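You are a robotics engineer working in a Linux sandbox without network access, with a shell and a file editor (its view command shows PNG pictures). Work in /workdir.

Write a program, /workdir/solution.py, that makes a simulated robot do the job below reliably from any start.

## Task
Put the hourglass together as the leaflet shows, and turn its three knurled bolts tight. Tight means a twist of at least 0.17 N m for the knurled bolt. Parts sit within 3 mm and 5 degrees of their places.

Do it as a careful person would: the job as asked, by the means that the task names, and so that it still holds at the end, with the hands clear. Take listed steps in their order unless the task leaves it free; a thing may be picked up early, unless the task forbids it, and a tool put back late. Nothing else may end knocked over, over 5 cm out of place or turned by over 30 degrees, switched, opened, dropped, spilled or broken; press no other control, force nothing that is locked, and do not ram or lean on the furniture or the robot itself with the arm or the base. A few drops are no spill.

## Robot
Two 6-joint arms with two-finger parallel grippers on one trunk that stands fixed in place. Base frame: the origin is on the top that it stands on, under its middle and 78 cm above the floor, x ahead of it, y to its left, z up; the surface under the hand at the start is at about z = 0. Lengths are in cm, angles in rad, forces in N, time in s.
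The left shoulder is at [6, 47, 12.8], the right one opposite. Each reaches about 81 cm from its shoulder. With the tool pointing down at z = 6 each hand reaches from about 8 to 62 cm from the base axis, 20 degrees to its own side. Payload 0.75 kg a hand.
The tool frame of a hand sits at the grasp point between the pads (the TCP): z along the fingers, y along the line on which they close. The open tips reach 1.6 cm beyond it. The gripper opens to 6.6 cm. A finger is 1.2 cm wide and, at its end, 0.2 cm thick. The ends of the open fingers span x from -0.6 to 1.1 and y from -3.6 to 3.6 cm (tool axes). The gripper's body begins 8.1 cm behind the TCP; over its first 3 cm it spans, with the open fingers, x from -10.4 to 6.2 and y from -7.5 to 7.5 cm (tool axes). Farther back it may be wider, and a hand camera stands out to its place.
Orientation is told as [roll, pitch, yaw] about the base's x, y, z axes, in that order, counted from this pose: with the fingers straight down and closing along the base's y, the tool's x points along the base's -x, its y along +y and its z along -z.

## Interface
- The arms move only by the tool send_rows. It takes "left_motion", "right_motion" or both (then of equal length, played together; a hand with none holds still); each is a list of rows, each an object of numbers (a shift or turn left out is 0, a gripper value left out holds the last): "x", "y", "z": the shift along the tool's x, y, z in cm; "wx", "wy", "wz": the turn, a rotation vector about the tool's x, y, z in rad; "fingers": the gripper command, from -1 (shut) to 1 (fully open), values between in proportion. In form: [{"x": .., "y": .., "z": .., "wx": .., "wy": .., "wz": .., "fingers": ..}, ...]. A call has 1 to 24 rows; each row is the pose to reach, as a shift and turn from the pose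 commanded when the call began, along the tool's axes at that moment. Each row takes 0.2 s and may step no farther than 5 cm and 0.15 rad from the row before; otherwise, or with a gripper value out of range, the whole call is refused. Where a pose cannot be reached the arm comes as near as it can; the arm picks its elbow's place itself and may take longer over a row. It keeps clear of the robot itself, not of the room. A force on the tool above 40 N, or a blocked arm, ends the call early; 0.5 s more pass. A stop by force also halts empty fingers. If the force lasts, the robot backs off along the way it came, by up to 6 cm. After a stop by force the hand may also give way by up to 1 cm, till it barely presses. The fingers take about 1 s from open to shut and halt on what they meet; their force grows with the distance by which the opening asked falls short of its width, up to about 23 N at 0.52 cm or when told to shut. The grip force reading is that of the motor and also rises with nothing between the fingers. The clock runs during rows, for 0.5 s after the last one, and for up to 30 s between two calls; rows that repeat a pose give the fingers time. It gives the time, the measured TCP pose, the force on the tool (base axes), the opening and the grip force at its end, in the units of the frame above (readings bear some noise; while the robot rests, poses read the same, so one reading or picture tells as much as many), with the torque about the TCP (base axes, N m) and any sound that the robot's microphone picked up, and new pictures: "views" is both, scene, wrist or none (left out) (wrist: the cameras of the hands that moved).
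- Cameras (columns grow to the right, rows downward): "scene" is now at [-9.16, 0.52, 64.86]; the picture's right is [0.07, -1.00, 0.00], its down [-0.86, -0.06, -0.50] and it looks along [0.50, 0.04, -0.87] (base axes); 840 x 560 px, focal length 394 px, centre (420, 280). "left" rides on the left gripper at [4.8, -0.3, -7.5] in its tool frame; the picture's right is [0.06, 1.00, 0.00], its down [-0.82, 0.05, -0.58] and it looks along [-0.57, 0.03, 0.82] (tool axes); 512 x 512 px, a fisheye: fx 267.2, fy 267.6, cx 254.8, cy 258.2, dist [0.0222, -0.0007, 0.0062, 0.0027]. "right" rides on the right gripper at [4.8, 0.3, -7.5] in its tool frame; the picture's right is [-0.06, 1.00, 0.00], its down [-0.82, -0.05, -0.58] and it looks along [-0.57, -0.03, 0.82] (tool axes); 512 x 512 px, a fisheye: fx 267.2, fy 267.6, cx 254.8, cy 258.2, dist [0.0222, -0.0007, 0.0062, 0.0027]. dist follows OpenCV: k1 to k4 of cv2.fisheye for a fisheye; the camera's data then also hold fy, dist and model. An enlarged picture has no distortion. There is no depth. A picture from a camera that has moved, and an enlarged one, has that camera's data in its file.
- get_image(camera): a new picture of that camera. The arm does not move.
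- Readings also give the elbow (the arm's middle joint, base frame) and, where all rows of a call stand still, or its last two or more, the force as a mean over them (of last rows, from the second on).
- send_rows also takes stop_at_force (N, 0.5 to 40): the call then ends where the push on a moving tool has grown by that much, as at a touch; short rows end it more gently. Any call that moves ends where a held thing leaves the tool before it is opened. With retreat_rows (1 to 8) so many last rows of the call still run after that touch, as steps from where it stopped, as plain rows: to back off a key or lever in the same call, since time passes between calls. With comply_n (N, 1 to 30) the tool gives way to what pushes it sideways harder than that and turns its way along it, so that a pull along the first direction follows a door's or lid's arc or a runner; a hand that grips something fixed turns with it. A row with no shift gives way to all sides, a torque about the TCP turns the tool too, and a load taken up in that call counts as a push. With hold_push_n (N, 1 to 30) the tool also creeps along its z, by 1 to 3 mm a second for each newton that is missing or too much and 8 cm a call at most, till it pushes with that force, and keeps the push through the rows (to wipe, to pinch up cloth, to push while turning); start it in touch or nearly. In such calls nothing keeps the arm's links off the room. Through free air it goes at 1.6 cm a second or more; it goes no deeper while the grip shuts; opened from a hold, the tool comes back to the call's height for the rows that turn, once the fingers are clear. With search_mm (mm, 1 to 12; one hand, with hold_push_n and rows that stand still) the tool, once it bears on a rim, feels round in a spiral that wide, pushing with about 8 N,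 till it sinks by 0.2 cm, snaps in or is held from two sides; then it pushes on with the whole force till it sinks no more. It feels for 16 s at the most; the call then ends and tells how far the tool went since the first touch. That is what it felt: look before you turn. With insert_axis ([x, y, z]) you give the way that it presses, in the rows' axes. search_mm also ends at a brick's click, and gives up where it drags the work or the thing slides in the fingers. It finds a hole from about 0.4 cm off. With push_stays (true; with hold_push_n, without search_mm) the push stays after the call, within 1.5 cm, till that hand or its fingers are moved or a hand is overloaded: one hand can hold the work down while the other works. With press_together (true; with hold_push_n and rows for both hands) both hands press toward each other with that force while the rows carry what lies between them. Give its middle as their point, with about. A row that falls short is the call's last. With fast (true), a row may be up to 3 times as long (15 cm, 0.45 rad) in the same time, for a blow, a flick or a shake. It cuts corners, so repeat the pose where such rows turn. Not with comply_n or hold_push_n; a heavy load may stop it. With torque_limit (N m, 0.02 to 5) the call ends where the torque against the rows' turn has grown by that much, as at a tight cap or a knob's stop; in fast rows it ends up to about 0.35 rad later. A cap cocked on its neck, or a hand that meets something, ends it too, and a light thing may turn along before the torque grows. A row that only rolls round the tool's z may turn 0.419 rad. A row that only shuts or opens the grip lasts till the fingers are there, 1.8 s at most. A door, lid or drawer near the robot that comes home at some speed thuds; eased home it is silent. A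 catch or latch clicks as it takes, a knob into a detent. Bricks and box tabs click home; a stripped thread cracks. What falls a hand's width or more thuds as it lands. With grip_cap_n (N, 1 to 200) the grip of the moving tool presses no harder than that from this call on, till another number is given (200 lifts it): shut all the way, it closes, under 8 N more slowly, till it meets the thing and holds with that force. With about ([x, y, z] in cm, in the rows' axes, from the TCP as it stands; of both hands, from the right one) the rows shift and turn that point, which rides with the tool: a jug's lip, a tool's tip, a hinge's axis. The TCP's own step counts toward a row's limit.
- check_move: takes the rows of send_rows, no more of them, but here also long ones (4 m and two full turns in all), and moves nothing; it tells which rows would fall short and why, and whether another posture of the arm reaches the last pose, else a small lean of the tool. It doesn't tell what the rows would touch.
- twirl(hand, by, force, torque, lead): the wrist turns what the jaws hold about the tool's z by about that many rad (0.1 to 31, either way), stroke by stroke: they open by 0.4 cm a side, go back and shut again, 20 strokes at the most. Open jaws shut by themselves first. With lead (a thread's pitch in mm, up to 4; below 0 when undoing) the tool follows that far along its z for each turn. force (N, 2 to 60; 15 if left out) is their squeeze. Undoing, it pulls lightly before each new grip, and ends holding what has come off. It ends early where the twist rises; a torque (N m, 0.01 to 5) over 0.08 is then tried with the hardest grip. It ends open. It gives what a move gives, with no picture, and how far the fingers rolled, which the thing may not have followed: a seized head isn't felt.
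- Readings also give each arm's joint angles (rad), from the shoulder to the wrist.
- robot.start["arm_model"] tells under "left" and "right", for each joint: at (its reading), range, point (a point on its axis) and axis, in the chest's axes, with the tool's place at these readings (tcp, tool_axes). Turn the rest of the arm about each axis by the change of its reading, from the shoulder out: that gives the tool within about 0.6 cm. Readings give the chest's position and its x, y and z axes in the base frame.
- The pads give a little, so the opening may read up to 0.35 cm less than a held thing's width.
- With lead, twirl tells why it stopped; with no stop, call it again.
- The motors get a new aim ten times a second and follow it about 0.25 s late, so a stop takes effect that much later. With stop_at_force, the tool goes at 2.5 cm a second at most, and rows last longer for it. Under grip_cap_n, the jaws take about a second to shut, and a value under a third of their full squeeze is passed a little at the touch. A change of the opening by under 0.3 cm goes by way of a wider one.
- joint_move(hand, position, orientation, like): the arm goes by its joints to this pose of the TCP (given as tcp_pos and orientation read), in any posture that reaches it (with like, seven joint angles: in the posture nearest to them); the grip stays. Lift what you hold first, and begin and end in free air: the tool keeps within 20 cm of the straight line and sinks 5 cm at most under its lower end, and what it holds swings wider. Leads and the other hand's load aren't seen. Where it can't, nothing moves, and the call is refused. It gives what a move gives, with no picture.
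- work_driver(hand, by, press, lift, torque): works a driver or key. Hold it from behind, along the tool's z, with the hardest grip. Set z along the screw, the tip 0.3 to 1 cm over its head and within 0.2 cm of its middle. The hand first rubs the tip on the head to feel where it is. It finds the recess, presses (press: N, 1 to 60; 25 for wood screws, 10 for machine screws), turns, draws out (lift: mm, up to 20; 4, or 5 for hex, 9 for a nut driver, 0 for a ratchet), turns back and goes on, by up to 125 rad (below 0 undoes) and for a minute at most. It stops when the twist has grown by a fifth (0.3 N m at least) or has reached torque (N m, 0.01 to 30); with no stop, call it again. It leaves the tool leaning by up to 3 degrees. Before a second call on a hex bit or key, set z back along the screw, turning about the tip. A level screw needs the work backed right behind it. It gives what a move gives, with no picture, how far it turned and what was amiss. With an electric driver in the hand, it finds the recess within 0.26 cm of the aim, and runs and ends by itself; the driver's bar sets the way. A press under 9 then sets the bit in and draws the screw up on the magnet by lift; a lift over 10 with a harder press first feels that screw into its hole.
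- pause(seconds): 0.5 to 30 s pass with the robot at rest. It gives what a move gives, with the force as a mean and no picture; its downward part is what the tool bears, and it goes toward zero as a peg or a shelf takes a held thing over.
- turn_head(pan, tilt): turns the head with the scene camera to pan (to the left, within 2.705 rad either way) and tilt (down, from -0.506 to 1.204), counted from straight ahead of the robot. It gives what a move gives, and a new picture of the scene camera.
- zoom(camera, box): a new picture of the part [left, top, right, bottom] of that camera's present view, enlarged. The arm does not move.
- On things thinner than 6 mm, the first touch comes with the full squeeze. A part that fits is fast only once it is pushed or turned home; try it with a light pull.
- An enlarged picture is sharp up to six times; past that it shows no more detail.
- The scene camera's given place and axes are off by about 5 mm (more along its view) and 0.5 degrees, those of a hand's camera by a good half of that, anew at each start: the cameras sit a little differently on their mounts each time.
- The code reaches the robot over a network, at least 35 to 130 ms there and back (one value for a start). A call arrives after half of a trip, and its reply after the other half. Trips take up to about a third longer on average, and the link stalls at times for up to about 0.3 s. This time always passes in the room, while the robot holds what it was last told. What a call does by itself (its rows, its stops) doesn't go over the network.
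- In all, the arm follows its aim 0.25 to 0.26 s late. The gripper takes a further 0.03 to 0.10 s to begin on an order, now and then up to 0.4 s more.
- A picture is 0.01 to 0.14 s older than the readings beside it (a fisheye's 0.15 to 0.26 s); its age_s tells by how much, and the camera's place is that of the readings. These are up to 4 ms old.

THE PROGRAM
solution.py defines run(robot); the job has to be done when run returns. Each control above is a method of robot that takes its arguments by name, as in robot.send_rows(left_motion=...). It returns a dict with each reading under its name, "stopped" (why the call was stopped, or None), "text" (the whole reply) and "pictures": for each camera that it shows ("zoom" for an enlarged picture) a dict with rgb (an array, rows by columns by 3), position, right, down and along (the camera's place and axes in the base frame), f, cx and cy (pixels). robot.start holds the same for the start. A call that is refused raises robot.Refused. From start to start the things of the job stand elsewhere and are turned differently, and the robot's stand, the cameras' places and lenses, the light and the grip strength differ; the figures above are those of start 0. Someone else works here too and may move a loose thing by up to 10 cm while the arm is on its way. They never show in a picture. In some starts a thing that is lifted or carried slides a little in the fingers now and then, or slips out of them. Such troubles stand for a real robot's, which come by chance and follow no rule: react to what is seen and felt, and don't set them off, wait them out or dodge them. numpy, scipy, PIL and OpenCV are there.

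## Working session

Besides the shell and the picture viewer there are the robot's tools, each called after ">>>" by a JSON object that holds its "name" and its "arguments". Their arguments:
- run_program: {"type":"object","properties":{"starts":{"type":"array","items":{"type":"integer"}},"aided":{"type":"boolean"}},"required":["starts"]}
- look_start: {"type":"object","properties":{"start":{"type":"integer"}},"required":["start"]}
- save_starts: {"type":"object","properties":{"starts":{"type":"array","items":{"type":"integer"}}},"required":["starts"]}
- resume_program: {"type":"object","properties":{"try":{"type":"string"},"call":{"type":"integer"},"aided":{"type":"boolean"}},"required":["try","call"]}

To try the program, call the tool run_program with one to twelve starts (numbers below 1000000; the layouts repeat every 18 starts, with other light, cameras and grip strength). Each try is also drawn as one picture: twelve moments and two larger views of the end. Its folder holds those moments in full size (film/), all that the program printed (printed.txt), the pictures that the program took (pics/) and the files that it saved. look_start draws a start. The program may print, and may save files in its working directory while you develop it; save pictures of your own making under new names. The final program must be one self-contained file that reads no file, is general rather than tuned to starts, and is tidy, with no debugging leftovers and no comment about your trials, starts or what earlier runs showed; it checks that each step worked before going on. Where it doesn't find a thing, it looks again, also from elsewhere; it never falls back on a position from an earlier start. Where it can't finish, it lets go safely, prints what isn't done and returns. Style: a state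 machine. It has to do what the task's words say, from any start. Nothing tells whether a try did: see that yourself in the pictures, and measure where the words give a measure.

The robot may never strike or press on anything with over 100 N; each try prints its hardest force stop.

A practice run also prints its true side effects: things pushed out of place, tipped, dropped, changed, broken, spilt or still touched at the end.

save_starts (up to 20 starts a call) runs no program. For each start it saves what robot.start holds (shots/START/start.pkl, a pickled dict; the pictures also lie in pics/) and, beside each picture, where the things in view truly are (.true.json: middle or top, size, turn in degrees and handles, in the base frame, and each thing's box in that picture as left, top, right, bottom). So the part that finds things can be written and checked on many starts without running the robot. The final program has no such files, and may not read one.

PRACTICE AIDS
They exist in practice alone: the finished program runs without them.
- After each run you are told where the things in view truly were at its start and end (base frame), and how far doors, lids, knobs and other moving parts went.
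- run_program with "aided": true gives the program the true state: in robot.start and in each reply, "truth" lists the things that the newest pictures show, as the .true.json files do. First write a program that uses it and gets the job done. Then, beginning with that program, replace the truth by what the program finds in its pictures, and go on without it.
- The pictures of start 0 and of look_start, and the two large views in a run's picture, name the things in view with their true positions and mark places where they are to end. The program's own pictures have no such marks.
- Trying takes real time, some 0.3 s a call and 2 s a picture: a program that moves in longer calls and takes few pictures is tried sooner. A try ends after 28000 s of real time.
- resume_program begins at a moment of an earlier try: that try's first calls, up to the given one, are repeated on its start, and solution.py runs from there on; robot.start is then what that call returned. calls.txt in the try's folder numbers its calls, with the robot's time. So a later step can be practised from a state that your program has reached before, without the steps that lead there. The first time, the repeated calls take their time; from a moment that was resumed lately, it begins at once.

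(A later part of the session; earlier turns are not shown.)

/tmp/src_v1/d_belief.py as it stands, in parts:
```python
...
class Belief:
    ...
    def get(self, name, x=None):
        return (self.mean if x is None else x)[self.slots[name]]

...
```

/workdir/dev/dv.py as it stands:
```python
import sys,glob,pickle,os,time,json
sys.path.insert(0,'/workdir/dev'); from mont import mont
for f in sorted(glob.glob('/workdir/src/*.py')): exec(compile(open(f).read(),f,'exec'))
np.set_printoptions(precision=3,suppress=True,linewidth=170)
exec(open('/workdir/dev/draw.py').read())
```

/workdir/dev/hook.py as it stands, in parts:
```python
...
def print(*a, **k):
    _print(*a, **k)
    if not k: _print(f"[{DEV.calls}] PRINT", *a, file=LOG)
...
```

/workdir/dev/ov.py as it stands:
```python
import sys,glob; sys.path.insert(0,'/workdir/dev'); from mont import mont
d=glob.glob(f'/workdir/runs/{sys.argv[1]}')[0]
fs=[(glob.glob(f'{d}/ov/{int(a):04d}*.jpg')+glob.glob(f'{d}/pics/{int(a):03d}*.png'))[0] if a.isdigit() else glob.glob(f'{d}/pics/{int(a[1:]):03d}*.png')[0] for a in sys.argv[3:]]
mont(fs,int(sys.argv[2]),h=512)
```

```bash
cd /workdir; grep -v "  see " runs/015_start0/log.txt | tail -n +130 | cut -c1-330 | grep -v "inch" | head -120
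```

```text
[429 636s] STATE enter step 8 cpu 29 right knurled bolt 3
[432 642s] STATE peck step 8 cpu 29 right knurled bolt 3
[436 645s]   MISS [ 0.008  0.154 13.276] lean [0.013 0.027]  [True, True]
[436 645s] STATE centre step 8 cpu 30 right knurled bolt 3
[446 657s]   MISS [ 0.09   0.04  13.209] lean [0.01  0.033]  [True, True]
[454 667s]   MISS [ 0.064  0.054 13.322] lean [0.01  0.031]  [True, True]
[460 674s]   MISS [ 0.033  0.132 13.238] lean [0.012 0.031]  [True, True]
[463 679s] STATE enter step 8 cpu 34 right knurled bolt 3
[463 679s] STATE peck step 8 cpu 34 right knurled bolt 3
[465 679s]   MISS [-0.004  0.116 13.375] lean [0.013 0.03 ]  [True, True]
[465 679s] STATE centre step 8 cpu 35 right knurled bolt 3
[475 692s]   MISS [ 0.021  0.008 13.183] lean [0.012 0.036]  [True, True]
[475 692s] STATE enter step 8 cpu 36 right knurled bolt 3
[476 694s] STATE peck step 8 cpu 36 right knurled bolt 3
[480 697s]   MISS [-0.019  0.003 13.371] lean [0.013 0.031]  [True, True]
[480 697s] STATE centre step 8 cpu 37 right knurled bolt 3
[482 697s]   MISS [-0.015  0.003 13.395] lean [0.013 0.03 ]  [True, True]
[482 697s] STATE enter step 8 cpu 38 right knurled bolt 3
[483 701s] STATE peck step 8 cpu 38 right knurled bolt 3
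[485 701s]   MISS [-0.026  0.171 13.524] lean [0.013 0.022]  [True, True]
[485 701s] STATE centre step 8 cpu 40 right knurled bolt 3
[488 704s]   MISS [ 0.009 -0.008 13.385] lean [0.013 0.029]  [True, True]
[488 704s] STATE enter step 8 cpu 41 right knurled bolt 3
[489 707s] STATE peck step 8 cpu 41 right knurled bolt 3
[492 708s]   MISS [ 0.053 -0.311 13.294] lean [0.013 0.04 ]  [True, True]
[492 708s] STATE centre step 8 cpu 42 right knurled bolt 3
[496 712s]   MISS [ 0.054 -0.057 13.427] lean [0.012 0.034]  [True, True]
[513 735s]   MISS [ 0.026 -0.081 13.283] lean [0.015 0.038]  [True, True]
[518 743s] STATE enter step 8 cpu 45 right knurled bolt 3
[518 743s] STATE peck step 8 cpu 45 right knurled bolt 3
[520 743s]   MISS [ 0.055  0.123 13.28 ] lean [0.012 0.033]  [True, True]
[520 743s] STATE centre step 8 cpu 46 right knurled bolt 3
[524 748s]   MISS [-0.111 -0.204 13.299] lean [0.018 0.038]  [True, True]
[545 779s] STATE enter step 8 cpu 48 right knurled bolt 3
[549 784s] STATE insert step 8 cpu 48 right knurled bolt 3
[550 788s]   move r n=13 tip [26.06 -1.72 27.81] err [ 0.16  0.12 -0.02] dq [-1.  5. -5. -2. -1.  0.] F [0.  3.1 0.7] gap 2.4 22.9
[552 788s]   MISS [ 0.181 -0.167 11.441] lean [-0.006 -0.017]  [True, True]
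[553 794s]   move r n=11 tip [26.26 -1.44 23.35] err [ 0.16  0.2  -0.09] dq [-4.  9. -8.  7.  0. -6.] F [-0.2 -0.7 -1.4] gap 2.4 23.3
[555 794s]   MISS [-0.079  0.326  7.481] lean [ 0.011 -0.019]  [True, True]
[556 799s]   move r n=12 tip [27.11 -1.65 18.82] err [-0.02  0.33 -0.06] dq [  3.  10. -12.   1.   3.   2.] F [-0.5  0.8  0.6] gap 2.4 23.0
[558 799s]   MISS [0.053 0.17  2.773] lean [ 0.058 -0.026]  [True, True]
[559 805s]   move r n=10 tip [27.57 -1.68 16.46] err [0.1  0.47 0.49] dq [  2.   2. -12.   4.  -9.  -4.] F [0.2 2.2 5.1] gap 2.4 23.4
[564 809s]   MISS [0.17  0.463 0.005] lean [ 0.083 -0.054]  [True, False]
[564 809s] STATE release step 8 cpu 56 right knurled bolt 3
[565 814s]   fingers r 3.67 -> 3.67 f 0.0 shift [0.   0.07 0.11]
[566 817s]   move r n=6 tip [26.87 -4.19 18.47] err [ 0.16 -0.3  -0.73] dq [-5.  6. 10. -3. -1.  1.] F [1.1 0.6 0.3] gap 3.65 0.2
[568 817s]   MISS [0.142 0.438 0.1  ] lean [-0.022 -0.014]  [False, True]
[568 817s] STATE choose step 8 cpu 58 right knurled bolt 3
[568 817s]   grasp right knurled bolt 2 tool z [ 0.14  0.5  -0.85] q [ 0.65 -0.66  2.45  0.37  0.96 -0.81]
[568 817s] STATE approach step 9 cpu 59 right knurled bolt 2
[569 824s]   move r n=13 tip [ 21.42 -27.27  18.65] err [ 0.06 -0.03 -0.34] dq [-1. 12.  0. -2.  2. -8.] F [ 0.3  0.7 -0.5] gap 4.17 0.1
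[571 826s]   move r n=3 tip [ 22.17 -27.15  16.98] err [ 0.09 -0.06 -0.16] dq [-1.  7. -2. -5.  2. -3.] F [-0.1  0.7  1.8] gap 4.17 0.1
[573 828s]   move r n=3 tip [ 22.21 -27.1   15.08] err [ 0.14 -0.02 -0.  ] dq [-5.  6. -4.  0.  3. -3.] F [1.3 0.2 0.7] gap 4.17 0.0
[577 832s] STATE grip step 9 cpu 59 right knurled bolt 2
[578 834s]   fingers r 0.00 -> 2.39 f 23.3 shift [ 0.01 -0.02 -0.04]
[579 837s]   move r n=8 tip [ 22.05 -27.1   19.94] err [-0.04  0.01 -0.09] dq [ -2.  -0.   4.   5.  -1. -15.] F [ 1.  -0.7 -1.9] gap 2.39 23.1
[580 837s] STATE carry step 9 cpu 59 right knurled bolt 2
[581 842s]   move r n=15 tip [26.33 -8.97 31.7 ] err [-0.23  0.21  0.2 ] dq [  9.   4. -11.  -4.   6.   9.] F [-0.3 -2.  -2.6] gap 2.39 23.2
[582 844s]   move l n=4 tip [19.04 -2.68 21.61] err [-0.02  0.07  0.09] dq [-0. -5.  5. -3. -4.  5.] F [-0.5  0.9  0.3] gap 6.58 0.1
[584 844s]   MISS [-0.344  0.262 15.335] lean [0.021 0.001]  [True, True]
[584 844s] STATE align step 9 cpu 62 right knurled bolt 2
[585 849s]   move r n=3 tip [26.79 -9.15 30.47] err [ 0.05  0.06 -0.13] dq [-2.  0.  5.  4. -8. -0.] F [0.9 1.2 0.5] gap 2.39 22.9
[587 849s]   MISS [ 0.187  0.058 14.094] lean [ 0.016 -0.002]  [True, True]
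[587 849s] STATE centre step 9 cpu 63 right knurled bolt 2
[592 854s]   MISS [ 0.142  0.026 13.394] lean [0.026 0.012]  [True, True]
[592 854s] STATE enter step 9 cpu 65 right knurled bolt 2
[595 861s] STATE insert step 9 cpu 65 right knurled bolt 2
[596 864s]   move r n=7 tip [26.66 -8.82 27.89] err [ 0.06  0.32 -0.06] dq [ 5. 10. -8. -6. -3.  9.] F [ 1.5  2.6 -0.7] gap 2.39 23.4
[598 864s]   MISS [ 0.119  0.268 11.522] lean [0.008 0.003]  [True, True]
[599 869s]   move r n=12 tip [26.57 -8.81 23.38] err [-0.03  0.27 -0.06] dq [ 5.  7. -6. -5. -1.  7.] F [2.6 3.7 0.4] gap 2.39 23.2
[601 869s]   MISS [0.032 0.187 7.033] lean [0.009 0.01 ]  [True, True]
[602 874s]   move r n=11 tip [26.6  -8.7  19.34] err [0.06 0.29 0.  ] dq [ 4.  9. -9. -6. -0.  9.] F [ 0.5 -0.1  0.5] gap 2.38 23.1
[604 874s]   MISS [ 0.009 -0.037  2.892] lean [0.005 0.034]  [True, True]
[605 879s]   move r n=9 tip [26.62 -8.72 16.61] err [0.03 0.26 0.18] dq [  0.   5. -10.   6.   2.  -7.] F [-0.6 -1.4  2.9] gap 2.38 23.1
[608 880s]   MISS [ 0.227  0.11  -0.061] lean [-0.003  0.022]  [True, None]
[608 880s] STATE release step 9 cpu 71 right knurled bolt 2
[609 884s]   fingers r 3.67 -> 3.7 f 0.1 shift [ 0.08 -0.02 -0.11]
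[610 886s]   move r n=6 tip [26.96 -8.96 20.02] err [ 0.25 -0.21 -0.15] dq [-5. -2.  7. -7. -7.  7.] F [ 0.  -0.5 -1.8] gap 3.7 0.0
[612 886s]   MISS [ 0.228  0.061 -0.163] lean [-0.002  0.013]  [True, True]
[612 886s] STATE choose step 9 cpu 73 right knurled bolt 2
[612 886s] STATE choose_bolt step 9 cpu 73 right knurled bolt 2
[612 886s] STATE reach_head step 7 cpu 73 right knurled bolt 1
[613 892s]   move r n=12 tip [33.29 -4.96 20.27] err [0.   0.04 0.43] dq [  3.  -1. -12.  -7.   8.  11.] F [-0.5 -1.6 -0.7] gap 4.18 0.0
[614 896s]   move l n=8 tip [26.48  2.91 21.38] err [ 0.15 -0.16 -0.08] dq [ -5.   6.  -6.   5.  -7. -11.] F [ 0.6 -2.8  0. ] gap 6.58 0.0
[616 896s]   MISS [0.013 0.07  0.04 ] lean [-0.003  0.015]  [True, True]
[617 900s]   move r n=5 tip [33.06 -5.24 16.49] err [0.15 0.06 0.31] dq [  0.   3. -15.  -5.   8.   5.] F [-3.3 -4.9 -2. ] gap 4.18 0.0
[620 901s]   MISS [ 0.093 -0.05  -0.011] lean [ 0.005 -0.01 ]  [True, None]
[621 905s]   move r n=1 tip [33.08 -5.78 15.77] err [-0.09  0.03 -0.22] dq [  1.  -4.  15.   2. -13.  -3.] F [0.8 1.6 0.7] gap 4.18 0.1
[623 908s] STATE tighten step 7 cpu 77 right knurled bolt 1
[624 977s]   CALL twirl {'hand': 'right', 'by': 31, 'lead': 0.8, 'torque': 0.3} -> None | fingers rolled: 5.777 strokes: 5
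[626 977s]   MISS [ 0.085 -0.055  0.214] lean [ 0.069 -0.033]  [True, None]
[627 1065s]   CALL twirl {'hand': 'right', 'by': 31, 'lead': 0.8, 'torque': 0.3} -> None | fingers rolled: 12.217 strokes: 7
[629 1065s]   MISS [-0.017 -0.112  0.07 ] lean [-0.006 -0.   ]  [True, None]
[630 1144s]   CALL twirl {'hand': 'right', 'by': 31, 'lead': 0.8, 'torque': 0.3} -> None | fingers rolled: 9.076 strokes: 4
[632 1144s]   MISS [-0.007 -0.144 -0.036] lean [-0.001 -0.004]  [True, False]
[633 1210s]   CALL twirl {'hand': 'right', 'by': 31, 'lead': 0.8, 'torque': 0.3} -> None | fingers rolled: 8.395 strokes: 7
[635 1210s]   MISS [-0.012 -0.162 -0.063] lean [ 0.015 -0.027]  [True, None]
[636 1270s]   CALL twirl {'hand': 'right', 'by': 31, 'lead': 0.8, 'torque': 0.3} -> the grip shut on nothing | fingers rolled: 5.445 strokes: 4 stopped: the grip shut on nothing
[638 1270s]   MISS [ 0.001 -0.166 -0.09 ] lean [ 0.004 -0.009]  [None, None]
[639 1274s]   fingers r 4.20 -> 4.11 f 0.0 shift [ 0.07 -0.03 -0.04]
[640 1276s]   move r n=6 tip [33.44 -6.79 18.61] err [ 0.29  0.04 -1.29] dq [ -2.  21.   8.  -5. -10.   2.] F [-2.9 -3.6 -2. ] gap 4.11 0.0
[640 1276s] STATE choose_bolt step 7 cpu 90 right knurled bolt 1
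[640 1276s] STATE reach_head step 8 cpu 90 left knurled bolt 3
[641 1282s]   CALL send_rows {} -> None | left hand out of reach, approached as far as the arm can: row 23 (row 23: the arm would meet the other arm; short by 0.3 cm and 0.07 rad) left joints allow a turn about the tool's z of: [3.491, -2.443]
[641 1282s]   move l n=29 tip [27.06 -0.3  20.51] err [-0.24  1.33  0.76] dq [ 148. -202.  369. -395. -282.  525.] F [-2.1  3.8 -1.2] gap 4.16 0.1
[641 1282s] TROUBLE the left arm stopped short: out of reach
[641 1282s] Traceback (most recent call last):
  File "solution.py", line 1771, in run
    else: job.run()
          ~~~~~~~^^
  File "solution.py", line 1404, in run
    self.state = getattr(self, self.state)()
                 ~~~~~~~~~~~~~~~~~~~~~~~~~^^
  File "solution.py", line 1752, in g
    try: r = f(self)
             ~^^^^^^
  File "solution.py", line 1628, in reach_head
    travel(world, arm, arm.joints_for(pose(head + 3.5 * UP, tilted)), BOLT.grip.opening)
    ~~~~~~^^^^^^^^^^^^^^^^^^^^^^^^^^^^^^^^^^^^^^^^^^^^^^^^^^^^^^^^^^^^^^^^^^^^^^^^^^^^^^
  File "solution.py", line 1242, in travel
```

```bash
cd /workdir; ls runs/015_start0 runs/015_start0/ck runs/015_start0/film; cat runs/015_start0/printed.txt | tail -20
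```

```text
runs/015_start0:
calls.txt
ck
film
film.png
log.txt
ov
pics
printed.txt
solution.py

runs/015_start0/ck:
0295_choose.pkl
0302_grip.pkl
0305_carry.pkl
0310_align.pkl
0362_release.pkl
0366_choose.pkl
0373_grip.pkl
0376_carry.pkl
0381_align.pkl
0564_release.pkl
0568_choose.pkl
0577_grip.pkl
0580_carry.pkl
0584_align.pkl
0608_release.pkl
0612_choose.pkl
0612_choose_bolt.pkl
0612_reach_head.pkl
0623_tighten.pkl
0640_choose_bolt.pkl
0640_reach_head.pkl

runs/015_start0/film:
00_0s.png
01_44s.png
02_85s.png
03_137s.png
04_200s.png
05_282s.png
06_402s.png
07_556s.png
08_722s.png
09_896s.png
10_1145s.png
11_1282s.png
_for(path[-1])], gap)
    ~~~~~~~~~^^^^^^^^^^^^^^^^^^^^^^^^^^^^^^^^^^^^^^^^^^^^^^^^^^^^^^^^^^^^^^^^^^^^^^^^^^^^^^^^^^^^
  File "solution.py", line 877, in send
    self.check(reply)
    ~~~~~~~~~~^^^^^^^
  File "solution.py", line 859, in check
    raise Trouble(f"the {self.side} arm stopped short: {reply['stopped'] or 'out of reach'}")
<run_path>.Trouble: the left arm stopped short: out of reach

calls 641 clock 1281.5 cpu 90
```

View /workdir/runs/015_start0/film.png

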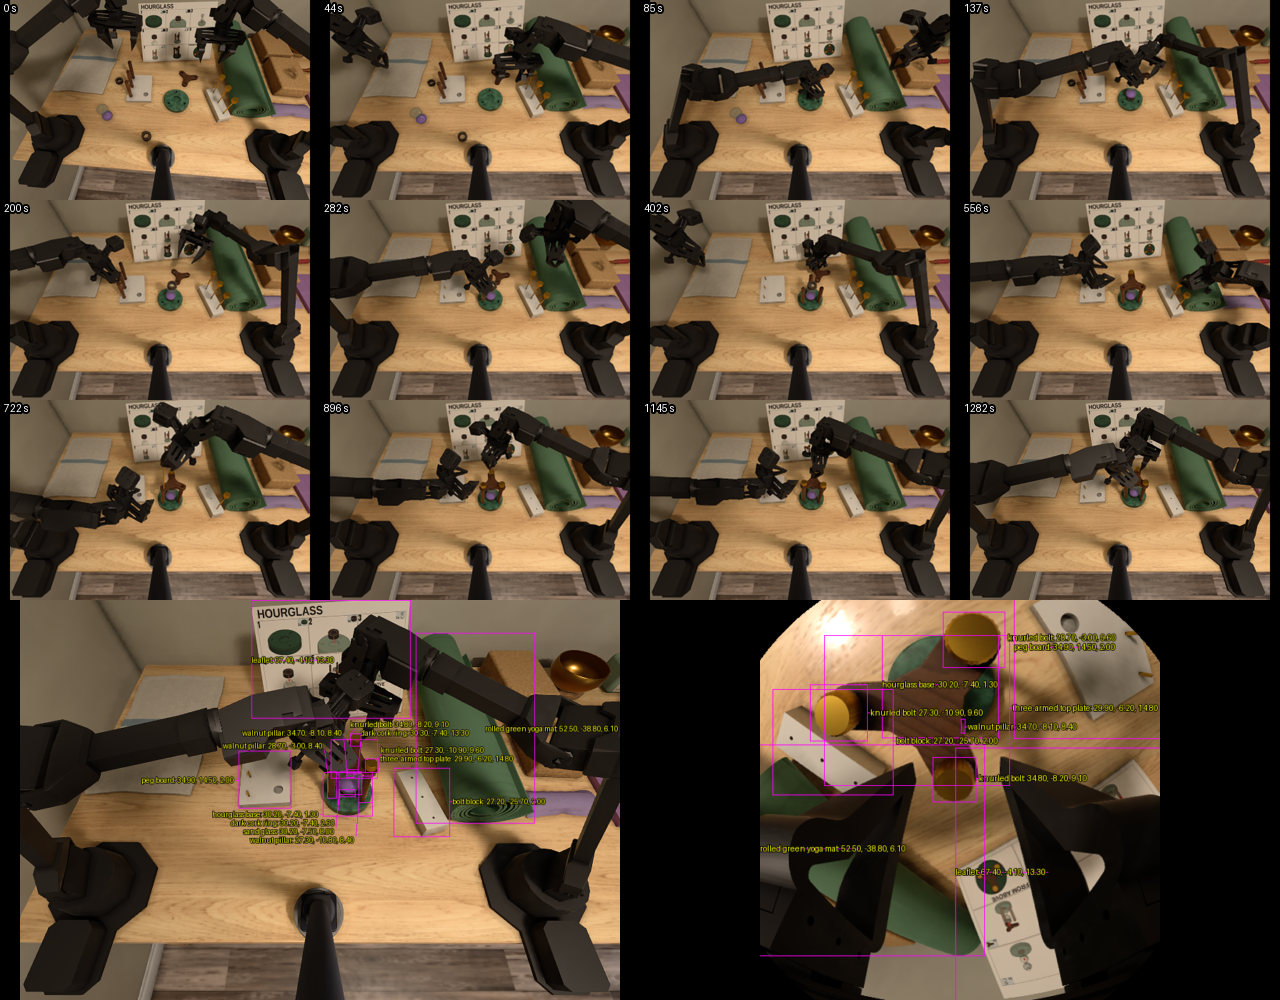

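```bash
cd /workdir; python3 dev/ov.py 015_start0 4 615 616 619 620 625 626 628 629; sed -n '/^\[61[4-9]/,/^\[630/p' runs/015_start0/log.txt | cut -c1-220 | head -80
```

```text
[614 896s]   move l n=8 tip [26.48  2.91 21.38] err [ 0.15 -0.16 -0.08] dq [ -5.   6.  -6.   5.  -7. -11.] F [ 0.6 -2.8  0. ] gap 6.58 0.0
[615 896s]   see r base 1: True n 48 sup 0.85 sur 0.7 dbt 1.6 off [ 0.06 -0.05 -0.  ] [-0.001 -0.001 -0.   ] (wide 0.85)
[615 896s]   see r pillar 1: True n 67 sup 0.64 sur 1.2 dbt 0.5 off [-0.04 -0.04  0.02] [0.001 0.002 0.003] (wide 0.65)
[615 896s]   see r pillar 3: hidden
[615 896s]   see r pillar 2: True n 30 sup 0.50 sur 0.5 dbt 0.5 off [-0.01 -0.01  0.01] [-0.     0.001  0.   ] (wide 0.68)
[615 896s]   see r top plate 1: True n 99 sup 0.76 sur 1.4 dbt 0.9 off [0.04 0.03 0.02] [-0.     0.     0.001] 
[615 896s]   see r knurled bolt 1: True n 50 sup 0.74 sur 1.8 dbt 1.8 off [-0.09 -0.01 -0.1 ] [ 0.003 -0.017 -0.001] (wide 0.70)
[616 896s]   see l base 1: True n 60 sup 0.70 sur 1.5 dbt 8.0 off [-0.26 -0.18 -0.12] [ 0.014 -0.046 -0.016] JOLT from 0.59
[616 896s]   see l pillar 1: False n 110 sup 0.90 sur 6.1 dbt 1.8 off [ 0.39 -0.33 -0.54] [-0.016  0.058 -0.058] 
[616 896s]   see l pillar 3: True n 72 sup 0.73 sur 3.3 dbt 6.5 off [ 0.38  0.26 -0.22] [-0.03   0.013 -0.038] (wide 0.81)
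[616 896s]   see l pillar 2: True n 113 sup 0.88 sur 1.1 dbt 10.8 off [0.1  0.42 0.04] [-0.032  0.018 -0.   ] JOLT from 0.02
[616 896s]   see l top plate 1: False n 165 sup 0.22 sur 1.0 dbt 1.5 off [ 0.03 -0.01  0.04] [0.001 0.001 0.002] (wide 0.36)
[616 896s]   see l knurled bolt 1: True n 49 sup 0.94 sur 0.8 dbt 11.6 off [0.33 0.11 0.06] [-0.007  0.034 -0.   ] JOLT from 0.21
[616 896s]   MISS [0.013 0.07  0.04 ] lean [-0.003  0.015]  [True, True]
[617 900s]   move r n=5 tip [33.06 -5.24 16.49] err [0.15 0.06 0.31] dq [  0.   3. -15.  -5.   8.   5.] F [-3.3 -4.9 -2. ] gap 4.18 0.0
[618 901s]   inch r want [-0.16 -0.04 -0.31] got [-0.2   0.02 -0.33] daim [ 0. 10.  0.  4.  6. -4.] dq [ 2.  0. 10.  4. -5. -3.] F 1.8
[619 901s]   see r base 1: True n 46 sup 0.91 sur 1.7 dbt 1.7 off [ 0.07  0.22 -0.03] [ 0.005 -0.001  0.002] (wide 0.91)
[619 901s]   see r pillar 1: True n 69 sup 0.51 sur 0.8 dbt 0.6 off [0.04 0.02 0.03] [0.001 0.002 0.002] (wide 0.60)
[619 901s]   see r pillar 3: hidden
[619 901s]   see r pillar 2: False n 100 sup 0.43 sur 0.6 dbt 2.1 off [0.04 0.   0.01] [-0.003  0.009 -0.001] (wide 0.50)
[619 901s]   see r top plate 1: True n 83 sup 0.78 sur 2.1 dbt 6.7 off [ 0.04 -0.25 -0.11] [-0.028 -0.068  0.028] JOLT from 0.48
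[619 901s]   see r knurled bolt 1: True n 50 sup 0.82 sur 1.4 dbt 2.7 off [ 0.01 -0.16 -0.09] [ 0.002 -0.001 -0.008] (wide 0.82)
[620 901s]   see l base 1: True n 52 sup 0.88 sur 0.6 dbt 7.6 off [-0.04 -0.08 -0.02] [ 0.025 -0.    -0.007] JOLT from 0.66
[620 901s]   see l pillar 1: False n 119 sup 0.88 sur 6.4 dbt 1.7 off [ 0.42 -0.07 -0.42] [-0.019  0.045 -0.037] 
[620 901s]   see l pillar 3: True n 74 sup 0.85 sur 1.3 dbt 19.8 off [-0.11  0.22  0.25] [-0.026  0.014  0.007] JOLT from 0.61
[620 901s]   see l pillar 2: True n 102 sup 0.89 sur 2.0 dbt 1.7 off [-0.09  0.09  0.01] [-0.01  -0.009 -0.005] 
[620 901s]   see l top plate 1: False n 163 sup 0.37 sur 2.2 dbt 4.0 off [ 0.1  -0.07 -0.02] [0.006 0.04  0.   ] (wide 0.44)
[620 901s]   see l knurled bolt 1: hidden
[620 901s]   MISS [ 0.093 -0.05  -0.011] lean [ 0.005 -0.01 ]  [True, None]
[621 905s]   move r n=1 tip [33.08 -5.78 15.77] err [-0.09  0.03 -0.22] dq [  1.  -4.  15.   2. -13.  -3.] F [0.8 1.6 0.7] gap 4.18 0.1
[622 907s]   inch r want [ 0.09 -0.03  0.21] got [-0.03 -0.06  0.03] daim [ 0. -8.  0. -6. -1.  6.] dq [ 1.  1. -2. -2.  6.  7.] F -1.6
[623 908s]   inch r want [0.12 0.03 0.18] got [ 0.14 -0.    0.08] daim [ 0. -4.  0. -3. -4. -5.] dq [ -0.  -7.   8.  -5. -13.   0.] F 1.7
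[623 908s] STATE tighten step 7 cpu 77 right knurled bolt 1
[624 977s]   CALL twirl {'hand': 'right', 'by': 31, 'lead': 0.8, 'torque': 0.3} -> None | fingers rolled: 5.777 strokes: 5
[625 977s]   see r base 1: True n 113 sup 0.61 sur 2.4 dbt 3.0 off [0.34 0.02 0.12] [ 0.005 -0.005 -0.004] (wide 0.69)
[625 977s]   see r pillar 1: False n 79 sup 0.16 sur 0.5 dbt 1.3 off [-0.01 -0.04  0.  ] [ 0.002  0.    -0.003] (wide 0.54)
[625 977s]   see r pillar 3: True n 128 sup 0.68 sur 1.8 dbt 11.8 off [0.55 0.07 0.16] [ 0.005  0.019 -0.001] JOLT from 0.41
[625 977s]   see r pillar 2: False n 32 sup 0.03 sur 0.1 dbt 3.1 off [-0.01 -0.    0.  ] [ 0.    -0.001 -0.   ] (wide 0.04)
[625 977s]   see r top plate 1: False n 81 sup 0.12 sur 0.8 dbt 3.6 off [-0.03 -0.03  0.01] [ 0.012  0.003 -0.003] (wide 0.32)
[625 977s]   see r knurled bolt 1: True n 50 sup 0.48 sur 2.0 dbt 6.3 off [-0.09 -0.    0.27] [ 0.002 -0.009 -0.017] (wide 0.66)
[626 977s]   see l base 1: True n 42 sup 0.93 sur 1.0 dbt 7.6 off [ 0.13 -0.21  0.1 ] [ 0.004 -0.013 -0.001] JOLT from 0.60
[626 977s]   see l pillar 1: True n 107 sup 0.95 sur 2.0 dbt 8.9 off [ 0.1  -0.69 -0.23] [ 0.065  0.056 -0.009] JOLT from 0.69
[626 977s]   see l pillar 3: True n 80 sup 0.79 sur 1.5 dbt 5.9 off [-0.01  0.19  0.02] [-0.004 -0.009 -0.028] 
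[626 977s]   see l pillar 2: True n 154 sup 0.81 sur 2.3 dbt 2.4 off [-0.13 -0.23  0.07] [ 0.003  0.002 -0.025] 
[626 977s]   see l top plate 1: False n 159 sup 0.24 sur 0.6 dbt 3.5 off [-0.   -0.01 -0.01] [ 0.013 -0.003  0.003] (wide 0.37)
[626 977s]   see l knurled bolt 1: hidden
[626 977s]   MISS [ 0.085 -0.055  0.214] lean [ 0.069 -0.033]  [True, None]
[627 1065s]   CALL twirl {'hand': 'right', 'by': 31, 'lead': 0.8, 'torque': 0.3} -> None | fingers rolled: 12.217 strokes: 7
[628 1065s]   see r base 1: True n 92 sup 0.83 sur 2.5 dbt 1.9 off [ 0.25 -0.1   0.07] [-0.001 -0.003 -0.002] 
[628 1065s]   see r pillar 1: True n 94 sup 0.75 sur 1.3 dbt 8.6 off [-0.08  0.43 -0.08] [-0.065  0.004 -0.003] JOLT from 0.58
[628 1065s]   see r pillar 3: True n 121 sup 0.80 sur 0.8 dbt 10.2 off [-0.12 -0.13  0.09] [-0.006 -0.004  0.   ] JOLT from 0.64
[628 1065s]   see r pillar 2: hidden
[628 1065s]   see r top plate 1: True n 81 sup 0.57 sur 1.7 dbt 8.0 off [-0.   -0.12  0.07] [ 0.022  0.042 -0.042] JOLT from 0.32
[628 1065s]   see r knurled bolt 1: True n 50 sup 0.76 sur 1.3 dbt 27.9 off [-0.38 -0.13 -0.42] [ 0.011 -0.039  0.001] JOLT from 0.38
[629 1065s]   see l base 1: True n 44 sup 0.91 sur 1.2 dbt 7.7 off [ 0.14 -0.23  0.04] [-0.005 -0.017 -0.   ] JOLT from 0.32
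[629 1065s]   see l pillar 1: True n 119 sup 0.76 sur 2.3 dbt 3.0 off [ 0.17 -0.28 -0.44] [0.024 0.002 0.01 ] 
[629 1065s]   see l pillar 3: True n 80 sup 0.85 sur 2.5 dbt 4.5 off [ 0.07  0.25 -0.1 ] [-0.01  -0.012 -0.034] 
[629 1065s]   see l pillar 2: True n 126 sup 0.87 sur 2.0 dbt 1.5 off [-0.07 -0.12 -0.  ] [ 0.001  0.003 -0.011] 
[629 1065s]   see l top plate 1: True n 133 sup 0.59 sur 1.5 dbt 9.9 off [-0.12 -0.08  0.14] [0.045 0.04  0.016] JOLT from 0.42
[629 1065s]   see l knurled bolt 1: hidden
[629 1065s]   MISS [-0.017 -0.112  0.07 ] lean [-0.006 -0.   ]  [True, None]
[630 1144s]   CALL twirl {'hand': 'right', 'by': 31, 'lead': 0.8, 'torque': 0.3} -> None | fingers rolled: 9.076 strokes: 4
```

View /tmp/a.png

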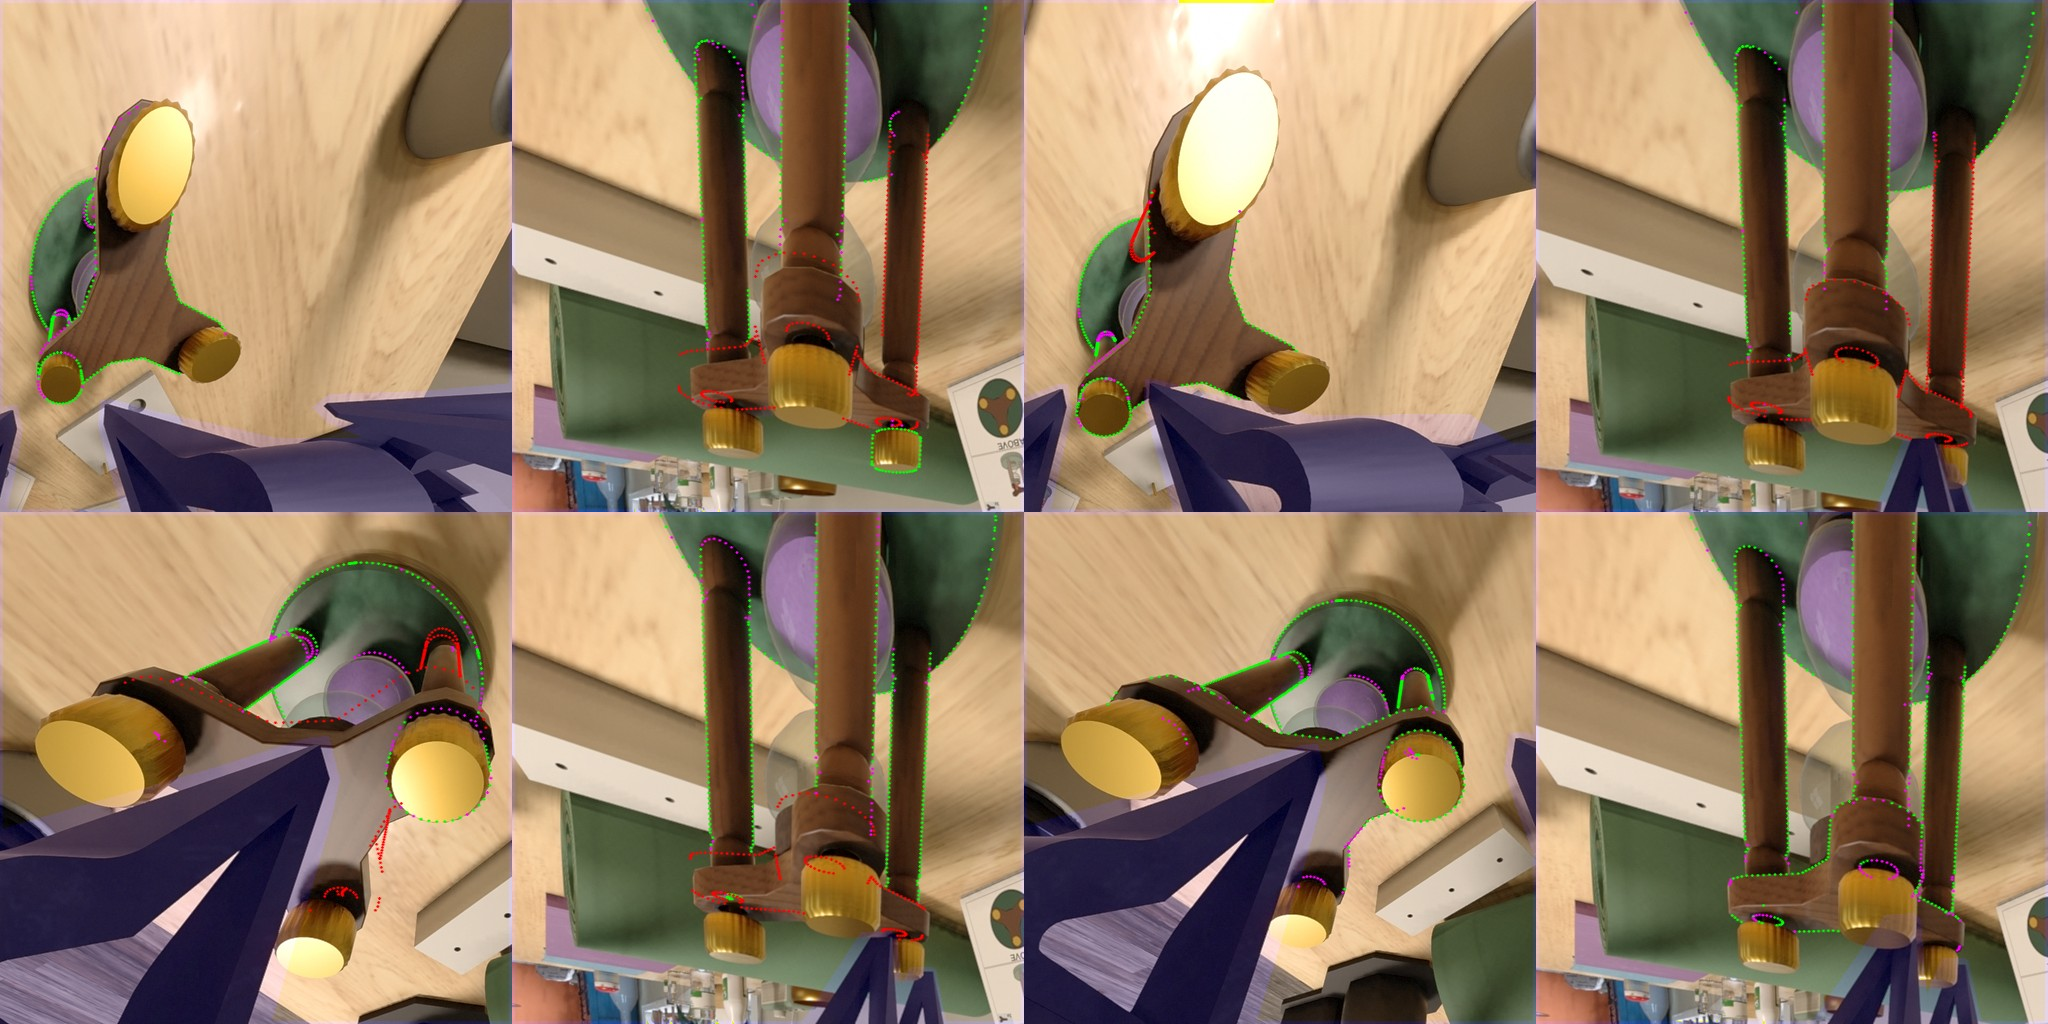

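```bash
cd /workdir; tail -25 runs/015_start0/calls.txt | cut -c1-400; ls runs/015_start0/pics | tail -8
```

```text
617 900.0 s send_rows
618 901.4 s send_rows
619 901.5 s zoom
620 902.8 s zoom
621 905.3 s send_rows
622 906.7 s send_rows
623 908.1 s send_rows
624 977.3 s twirl
625 977.4 s zoom
626 979.0 s zoom
627 1065.3 s twirl
628 1065.4 s zoom
629 1067.3 s zoom
630 1144.5 s twirl
631 1144.6 s zoom
632 1145.9 s zoom
633 1209.8 s twirl
634 1209.9 s zoom
635 1211.3 s zoom
636 1270.4 s twirl
637 1270.5 s zoom
638 1271.0 s zoom
639 1273.5 s send_rows
640 1276.2 s send_rows
641 1281.5 s send_rows
692_zoom.json
692_zoom.png
693_zoom.json
693_zoom.png
695_zoom.json
695_zoom.png
696_zoom.json
696_zoom.png
```

```bash
cd /workdir; python3 - <<'E'
import json,glob
f=sorted(glob.glob('shots/0/pics/*scene*.true.json'))[0]
for t in json.load(open(f)) if isinstance(json.load(open(f)),list) else json.load(open(f)).get('things',[]): print(t)
E
cat dev/x_inch.py; cat dev/draw.py; cat dev/t_plan.py
```

```text
{'name': 'hourglass base', 'centre': [28.3, -5.4, 1.3], 'size': [12.8, 12.8, 2.5], 'yaw': -87.0, 'tilt': 0, 'foot_top_z': [0.0, 2.5], 'box': [431, 250, 501, 316]}
{'name': 'dark cork ring', 'centre': [8.9, 7.6, 0.9], 'size': [4.2, 4.2, 1.7], 'yaw': -57.0, 'tilt': 0, 'foot_top_z': [0.0, 1.7], 'box': [369, 367, 396, 396]}
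{'name': 'dark cork ring', 'centre': [38.9, 26.8, 0.9], 'size': [4.2, 4.2, 1.7], 'yaw': -47.0, 'tilt': 0, 'foot_top_z': [0.0, 1.7], 'box': [295, 216, 317, 237]}
{'name': 'sand glass', 'centre': [16.8, 27.3, 5.6], 'size': [5.0, 5.0, 11.2], 'yaw': -3.0, 'tilt': 0, 'foot_top_z': [0.0, 11.2], 'box': [242, 291, 288, 338]}
{'name': 'walnut pillar', 'centre': [28.7, 18.1, 8.2], 'size': [1.8, 1.8, 13.1], 'yaw': -86.0, 'tilt': 0, 'foot_top_z': [1.6, 14.7], 'box': [320, 224, 344, 273]}
{'name': 'walnut pillar', 'centre': [34.6, 18.5, 8.2], 'size': [1.8, 1.8, 13.1], 'yaw': -86.0, 'tilt': 0, 'foot_top_z': [1.6, 14.7], 'box': [325, 195, 347, 246]}
{'name': 'walnut pillar', 'centre': [40.6, 18.9, 8.2], 'size': [1.8, 1.8, 13.1], 'yaw': -86.0, 'tilt': 0, 'foot_top_z': [1.6, 14.7], 'box': [330, 169, 350, 222]}
{'name': 'three-armed top plate', 'centre': [45.0, -10.7, 0.6], 'size': [11.1, 10.0, 1.2], 'yaw': -49.0, 'tilt': 0, 'foot_top_z': [0.0, 1.2], 'box': [474, 198, 526, 244]}
{'name': 'knurled bolt', 'centre': [21.6, -27.3, 8.5], 'size': [2.5, 2.5, 15.8], 'yaw': -74.0, 'tilt': 1, 'foot_top_z': [0.6, 16.5], 'box': [595, 272, 641, 319]}
{'name': 'knurled bolt', 'centre': [27.3, -25.7, 8.5], 'size': [2.5, 2.5, 15.8], 'yaw': -74.0, 'tilt': 1, 'foot_top_z': [0.6, 16.5], 'box': [581, 238, 622, 289]}
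{'name': 'knurled bolt', 'centre': [33.1, -24.1, 8.5], 'size': [2.5, 2.5, 15.8], 'yaw': -74.0, 'tilt': 1, 'foot_top_z': [0.6, 16.5], 'box': [568, 208, 604, 261]}
{'name': 'bolt block', 'centre': [27.2, -25.7, 2.0], 'size': [6.0, 17.0, 4.0], 'yaw': -74.0, 'tilt': 0, 'foot_top_z': [0.0, 4.0], 'box': [543, 246, 620, 343]}
{'name': 'peg board', 'centre': [34.9, 14.5, 2.0], 'size': [13.0, 17.0, 4.0], 'yaw': -86.0, 'tilt': 0, 'foot_top_z': [0.0, 4.0], 'box': [324, 210, 399, 287]}
{'name': 'rolled green yoga mat', 'centre': [52.5, -38.8, 6.1], 'corners': [[83.0, -50.2, 6.2], [83.0, -31.4, 5.9], [22.0, -31.4, 6.0], [22.0, -50.2, 6.1]], 'top_z': 12.9, 'own_corners': [[83.0, -35.7, 5.6], [22.0, -35.7, 5.5], [22.0, -50.2, 6.1], [83.0, -50.2, 6.2]], 'lies_open': 0.11, 'box': [583, 56, 746, 330]}
{'name': 'leaflet', 'centre': [67.4, -4.1, 13.3], 'size': [42.0, 19.3, 26.5], 'yaw': -82.0, 'tilt': 0, 'foot_top_z': [0.0, 26.5], 'box': [359, 4, 583, 174]}

def experiment(job):
    w, arm = job.world, job.arm; other = w.other(arm); data = []
    arm.glide(shifted(arm.at(), UP * 2.0), job.foot())
    foot = job.foot()
    def go(aim, tag):
        T = arm.forward(aim); angles = Rotation.from_matrix(T[:3, :3] @ TOOL_DOWN.T).as_euler("xyz")
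        r = w.link.call("joint_move", hand=arm.side, position=T[:3, 3].tolist(), orientation=angles.tolist(), like=np.insert(aim, 2, 0).tolist())
        arm.aim = aim
        if not data: _print(r["text"][-600:])
        data.append((tag, DEV.clock, arm.aim.copy(), arm.q.copy(), apply(arm.forward(arm.q), foot), apply(arm.forward(arm.aim), foot), DEV.reply[arm.side + "_joint angles"], DEV.reply[arm.side + "_orientation"], DEV.reply[arm.side + "_tcp_pos"]))
    for i in range(4): go(arm.aim, "j5 same")
    for j, step, n in ((4, 1e-3, 12), (0, 1e-3, 10), (2, 2e-3, 10), (1, 4e-3, 10)):
        for s in (1, -1):
            for i in range(n): go(arm.aim + np.eye(6)[j] * s * step * (-1 if j == 1 else 1), f"j{j}")
    pickle.dump(data, open("inch.pkl", "wb"))
def bright(rgb,gain=1.4): return np.clip(255*(rgb/255.)**(1/gain),0,255).astype(np.uint8)
def draw(sights,x,scale=1,crop=False,gain=1.4,rad=14):
    v=sights[0].view
    im=cv2.resize(bright(v.rgb,gain),None,fx=scale,fy=scale,interpolation=cv2.INTER_CUBIC); al=[]
    for s in sights:
        t=s.trace(x)
        if not t.count: continue
        t.scan(3)
        tg,tr=t.match(np.zeros(t.count),1.2); al.append(t.start)
        for u,a,b in zip(t.start,tg,tr):
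            c=(0,255,0) if b>0.4 and abs(a)<1.3 else (255,0,255)
            cv2.circle(im,tuple(int(k) for k in np.round(((u+.5)*scale-.5)*16)),rad,c,-1,cv2.LINE_AA,4)
    if crop and al:
        al=np.vstack(al)*scale; c=(al.min(0)+al.max(0))/2; h=max(al.max(0)-al.min(0))/2+20
        im=cv2.getRectSubPix(im,(int(2*h),int(2*h)),tuple(c)); im=cv2.resize(im,(crop,crop),interpolation=cv2.INTER_AREA if 2*h>crop else cv2.INTER_CUBIC)
    return im
def rectify(view,cam,o,ex,ey,w,h,s=60,grid=1,gain=1.5):
    a,b=np.meshgrid(np.arange(-w*s,w*s)/s,np.arange(-h*s,h*s)/s)
    P=np.array(o)+a[...,None]*np.array(ex)+b[...,None]*np.array(ey)
    u=view.project(apply(inverse(cam),P)).astype(np.float32)
    im=bright(cv2.remap(view.rgb,u[...,0],u[...,1],cv2.INTER_CUBIC),gain)
    if grid:
        for i in np.arange(-int(w),int(w)+.01,grid):
            for j in np.arange(-int(h),int(h)+.01,grid): cv2.drawMarker(im,(int((i+w)*s),int((j+h)*s)),(255,0,255),cv2.MARKER_CROSS,7)
    return im
# offline test of the planner on the true layouts
exec(open('/workdir/dev/dv.py').read())
def world_of(k):
    S=pickle.load(open(f'/workdir/shots/{k}/start.pkl','rb')); th=json.load(open(f'/workdir/shots/{k}/pics/000_scene.true.json'))['things']
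    class R:
        start=S
        class Refused(Exception): pass
        def get_image(s,camera): return S
    job=Job(R()); w=job.world; w.scene=SceneCamera(w.belief,S['pictures']['scene']); shot=w.shoot(w.scene)
    return job,w,shot,th
if __name__=='__main__':
  import glob
  for k in map(int,sys.argv[1:]):
    job,w,shot,th=world_of(k); print(k,[ (t['name'][:14],t.get('centre'),t.get('turn')) for t in th][:0])
    for kind,parts in itertools.groupby(w.parts,lambda p:p.kind):
        ts=[t for t in th if {'base':'hourglass base','cork ring':'cork ring','sand glass':'sand glass','pillar':'pillar','top plate':'top plate','knurled bolt':'knurled bolt'}[kind.name] in t['name']]
        for p,t in zip(parts,ts): p.put(pose(np.array(t['centre'])-kind.middle,rot_z(w.chance.uniform(0,7)*(not kind.turned))),[.01]*6)
    w.map_clutter(shot.view)
    for arm in w.arms:
        arm.q=arm.home; arm.adrift=False
        def follow(path,gap=None,free=True,arm=arm):
            arm.q=path[-1]; arm.gap=gap or arm.gap; arm.n=len(path)
        arm.follow=follow
    for i,st in enumerate(STEPS):
        t=time.time()
        try:
            job.index=i; loose=[p for p in w.parts if p.kind is st.kind and p.known and p not in job.fitted]
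            if not loose: print('  missing',st.name); p=[p for p in w.parts if p.kind is st.kind and p not in job.fitted][0]; p.put(job.goal(),[.01]*6); job.fitted[i]=p; continue
            job.choose(); a,p,g=job.arm,job.part,job.grasp
            travel(w,a,a.joints_for(shifted(p.at()@g,UP*hover_over(p,g))),st.kind.grip.opening); n1=a.n
            a.q=a.joints_for(p.at()@g); c1=Room(w,a,[p]).parts_gap(a.q); p.put(p.at(),[.01]*6,a); a.load=p; a.gap=st.kind.grip.width
            a.q=a.joints_for(shifted(a.at(),UP*(st.kind.grip.rise+.3))); job.watch=lambda:None; o=w.other(a); o.n=0
            job.carry(); n2=a.n; a.q=a.joints_for(job.tool_for(0)); q=a.q; c2=Room(w,a).parts_gap(a.q,a.gap+1.2); a.load=None; T=p.at(); p.put(T,[.01]*6); a.gap+=1.2
            withdraw(w,a,hover_over(p,inverse(T)@a.at())); job.fitted[i]=p
            print('  %-11s %s pitch %.2f clear %.1f %.1f rows %d %d watcher %d after %.1f  %.1fs'%(st.name,a.side[0],math.acos(-g[2,2]),c1,c2,n1,n2,o.n,Room(w,a).gap(a.q),time.time()-t),q.round(2))
        except Trouble as e:
            print('  FAIL',st.name,e); p=loose[0]; p.put(job.goal(),[.01]*6); job.fitted[i]=p
            for a in w.arms: a.q=a.home; a.load=None
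    for i in (7,8,9):
        try:
            a,R=plan_turning(w,job.fitted[i]); print('  turn',a.side[0],'lean %.3f'%math.acos(min(1,-R[2,2])),a.joints_for(pose(apply(job.fitted[i].at(),HEAD_GRIP),R)).round(2))
        except Trouble as e: print('  FAIL',e)
```

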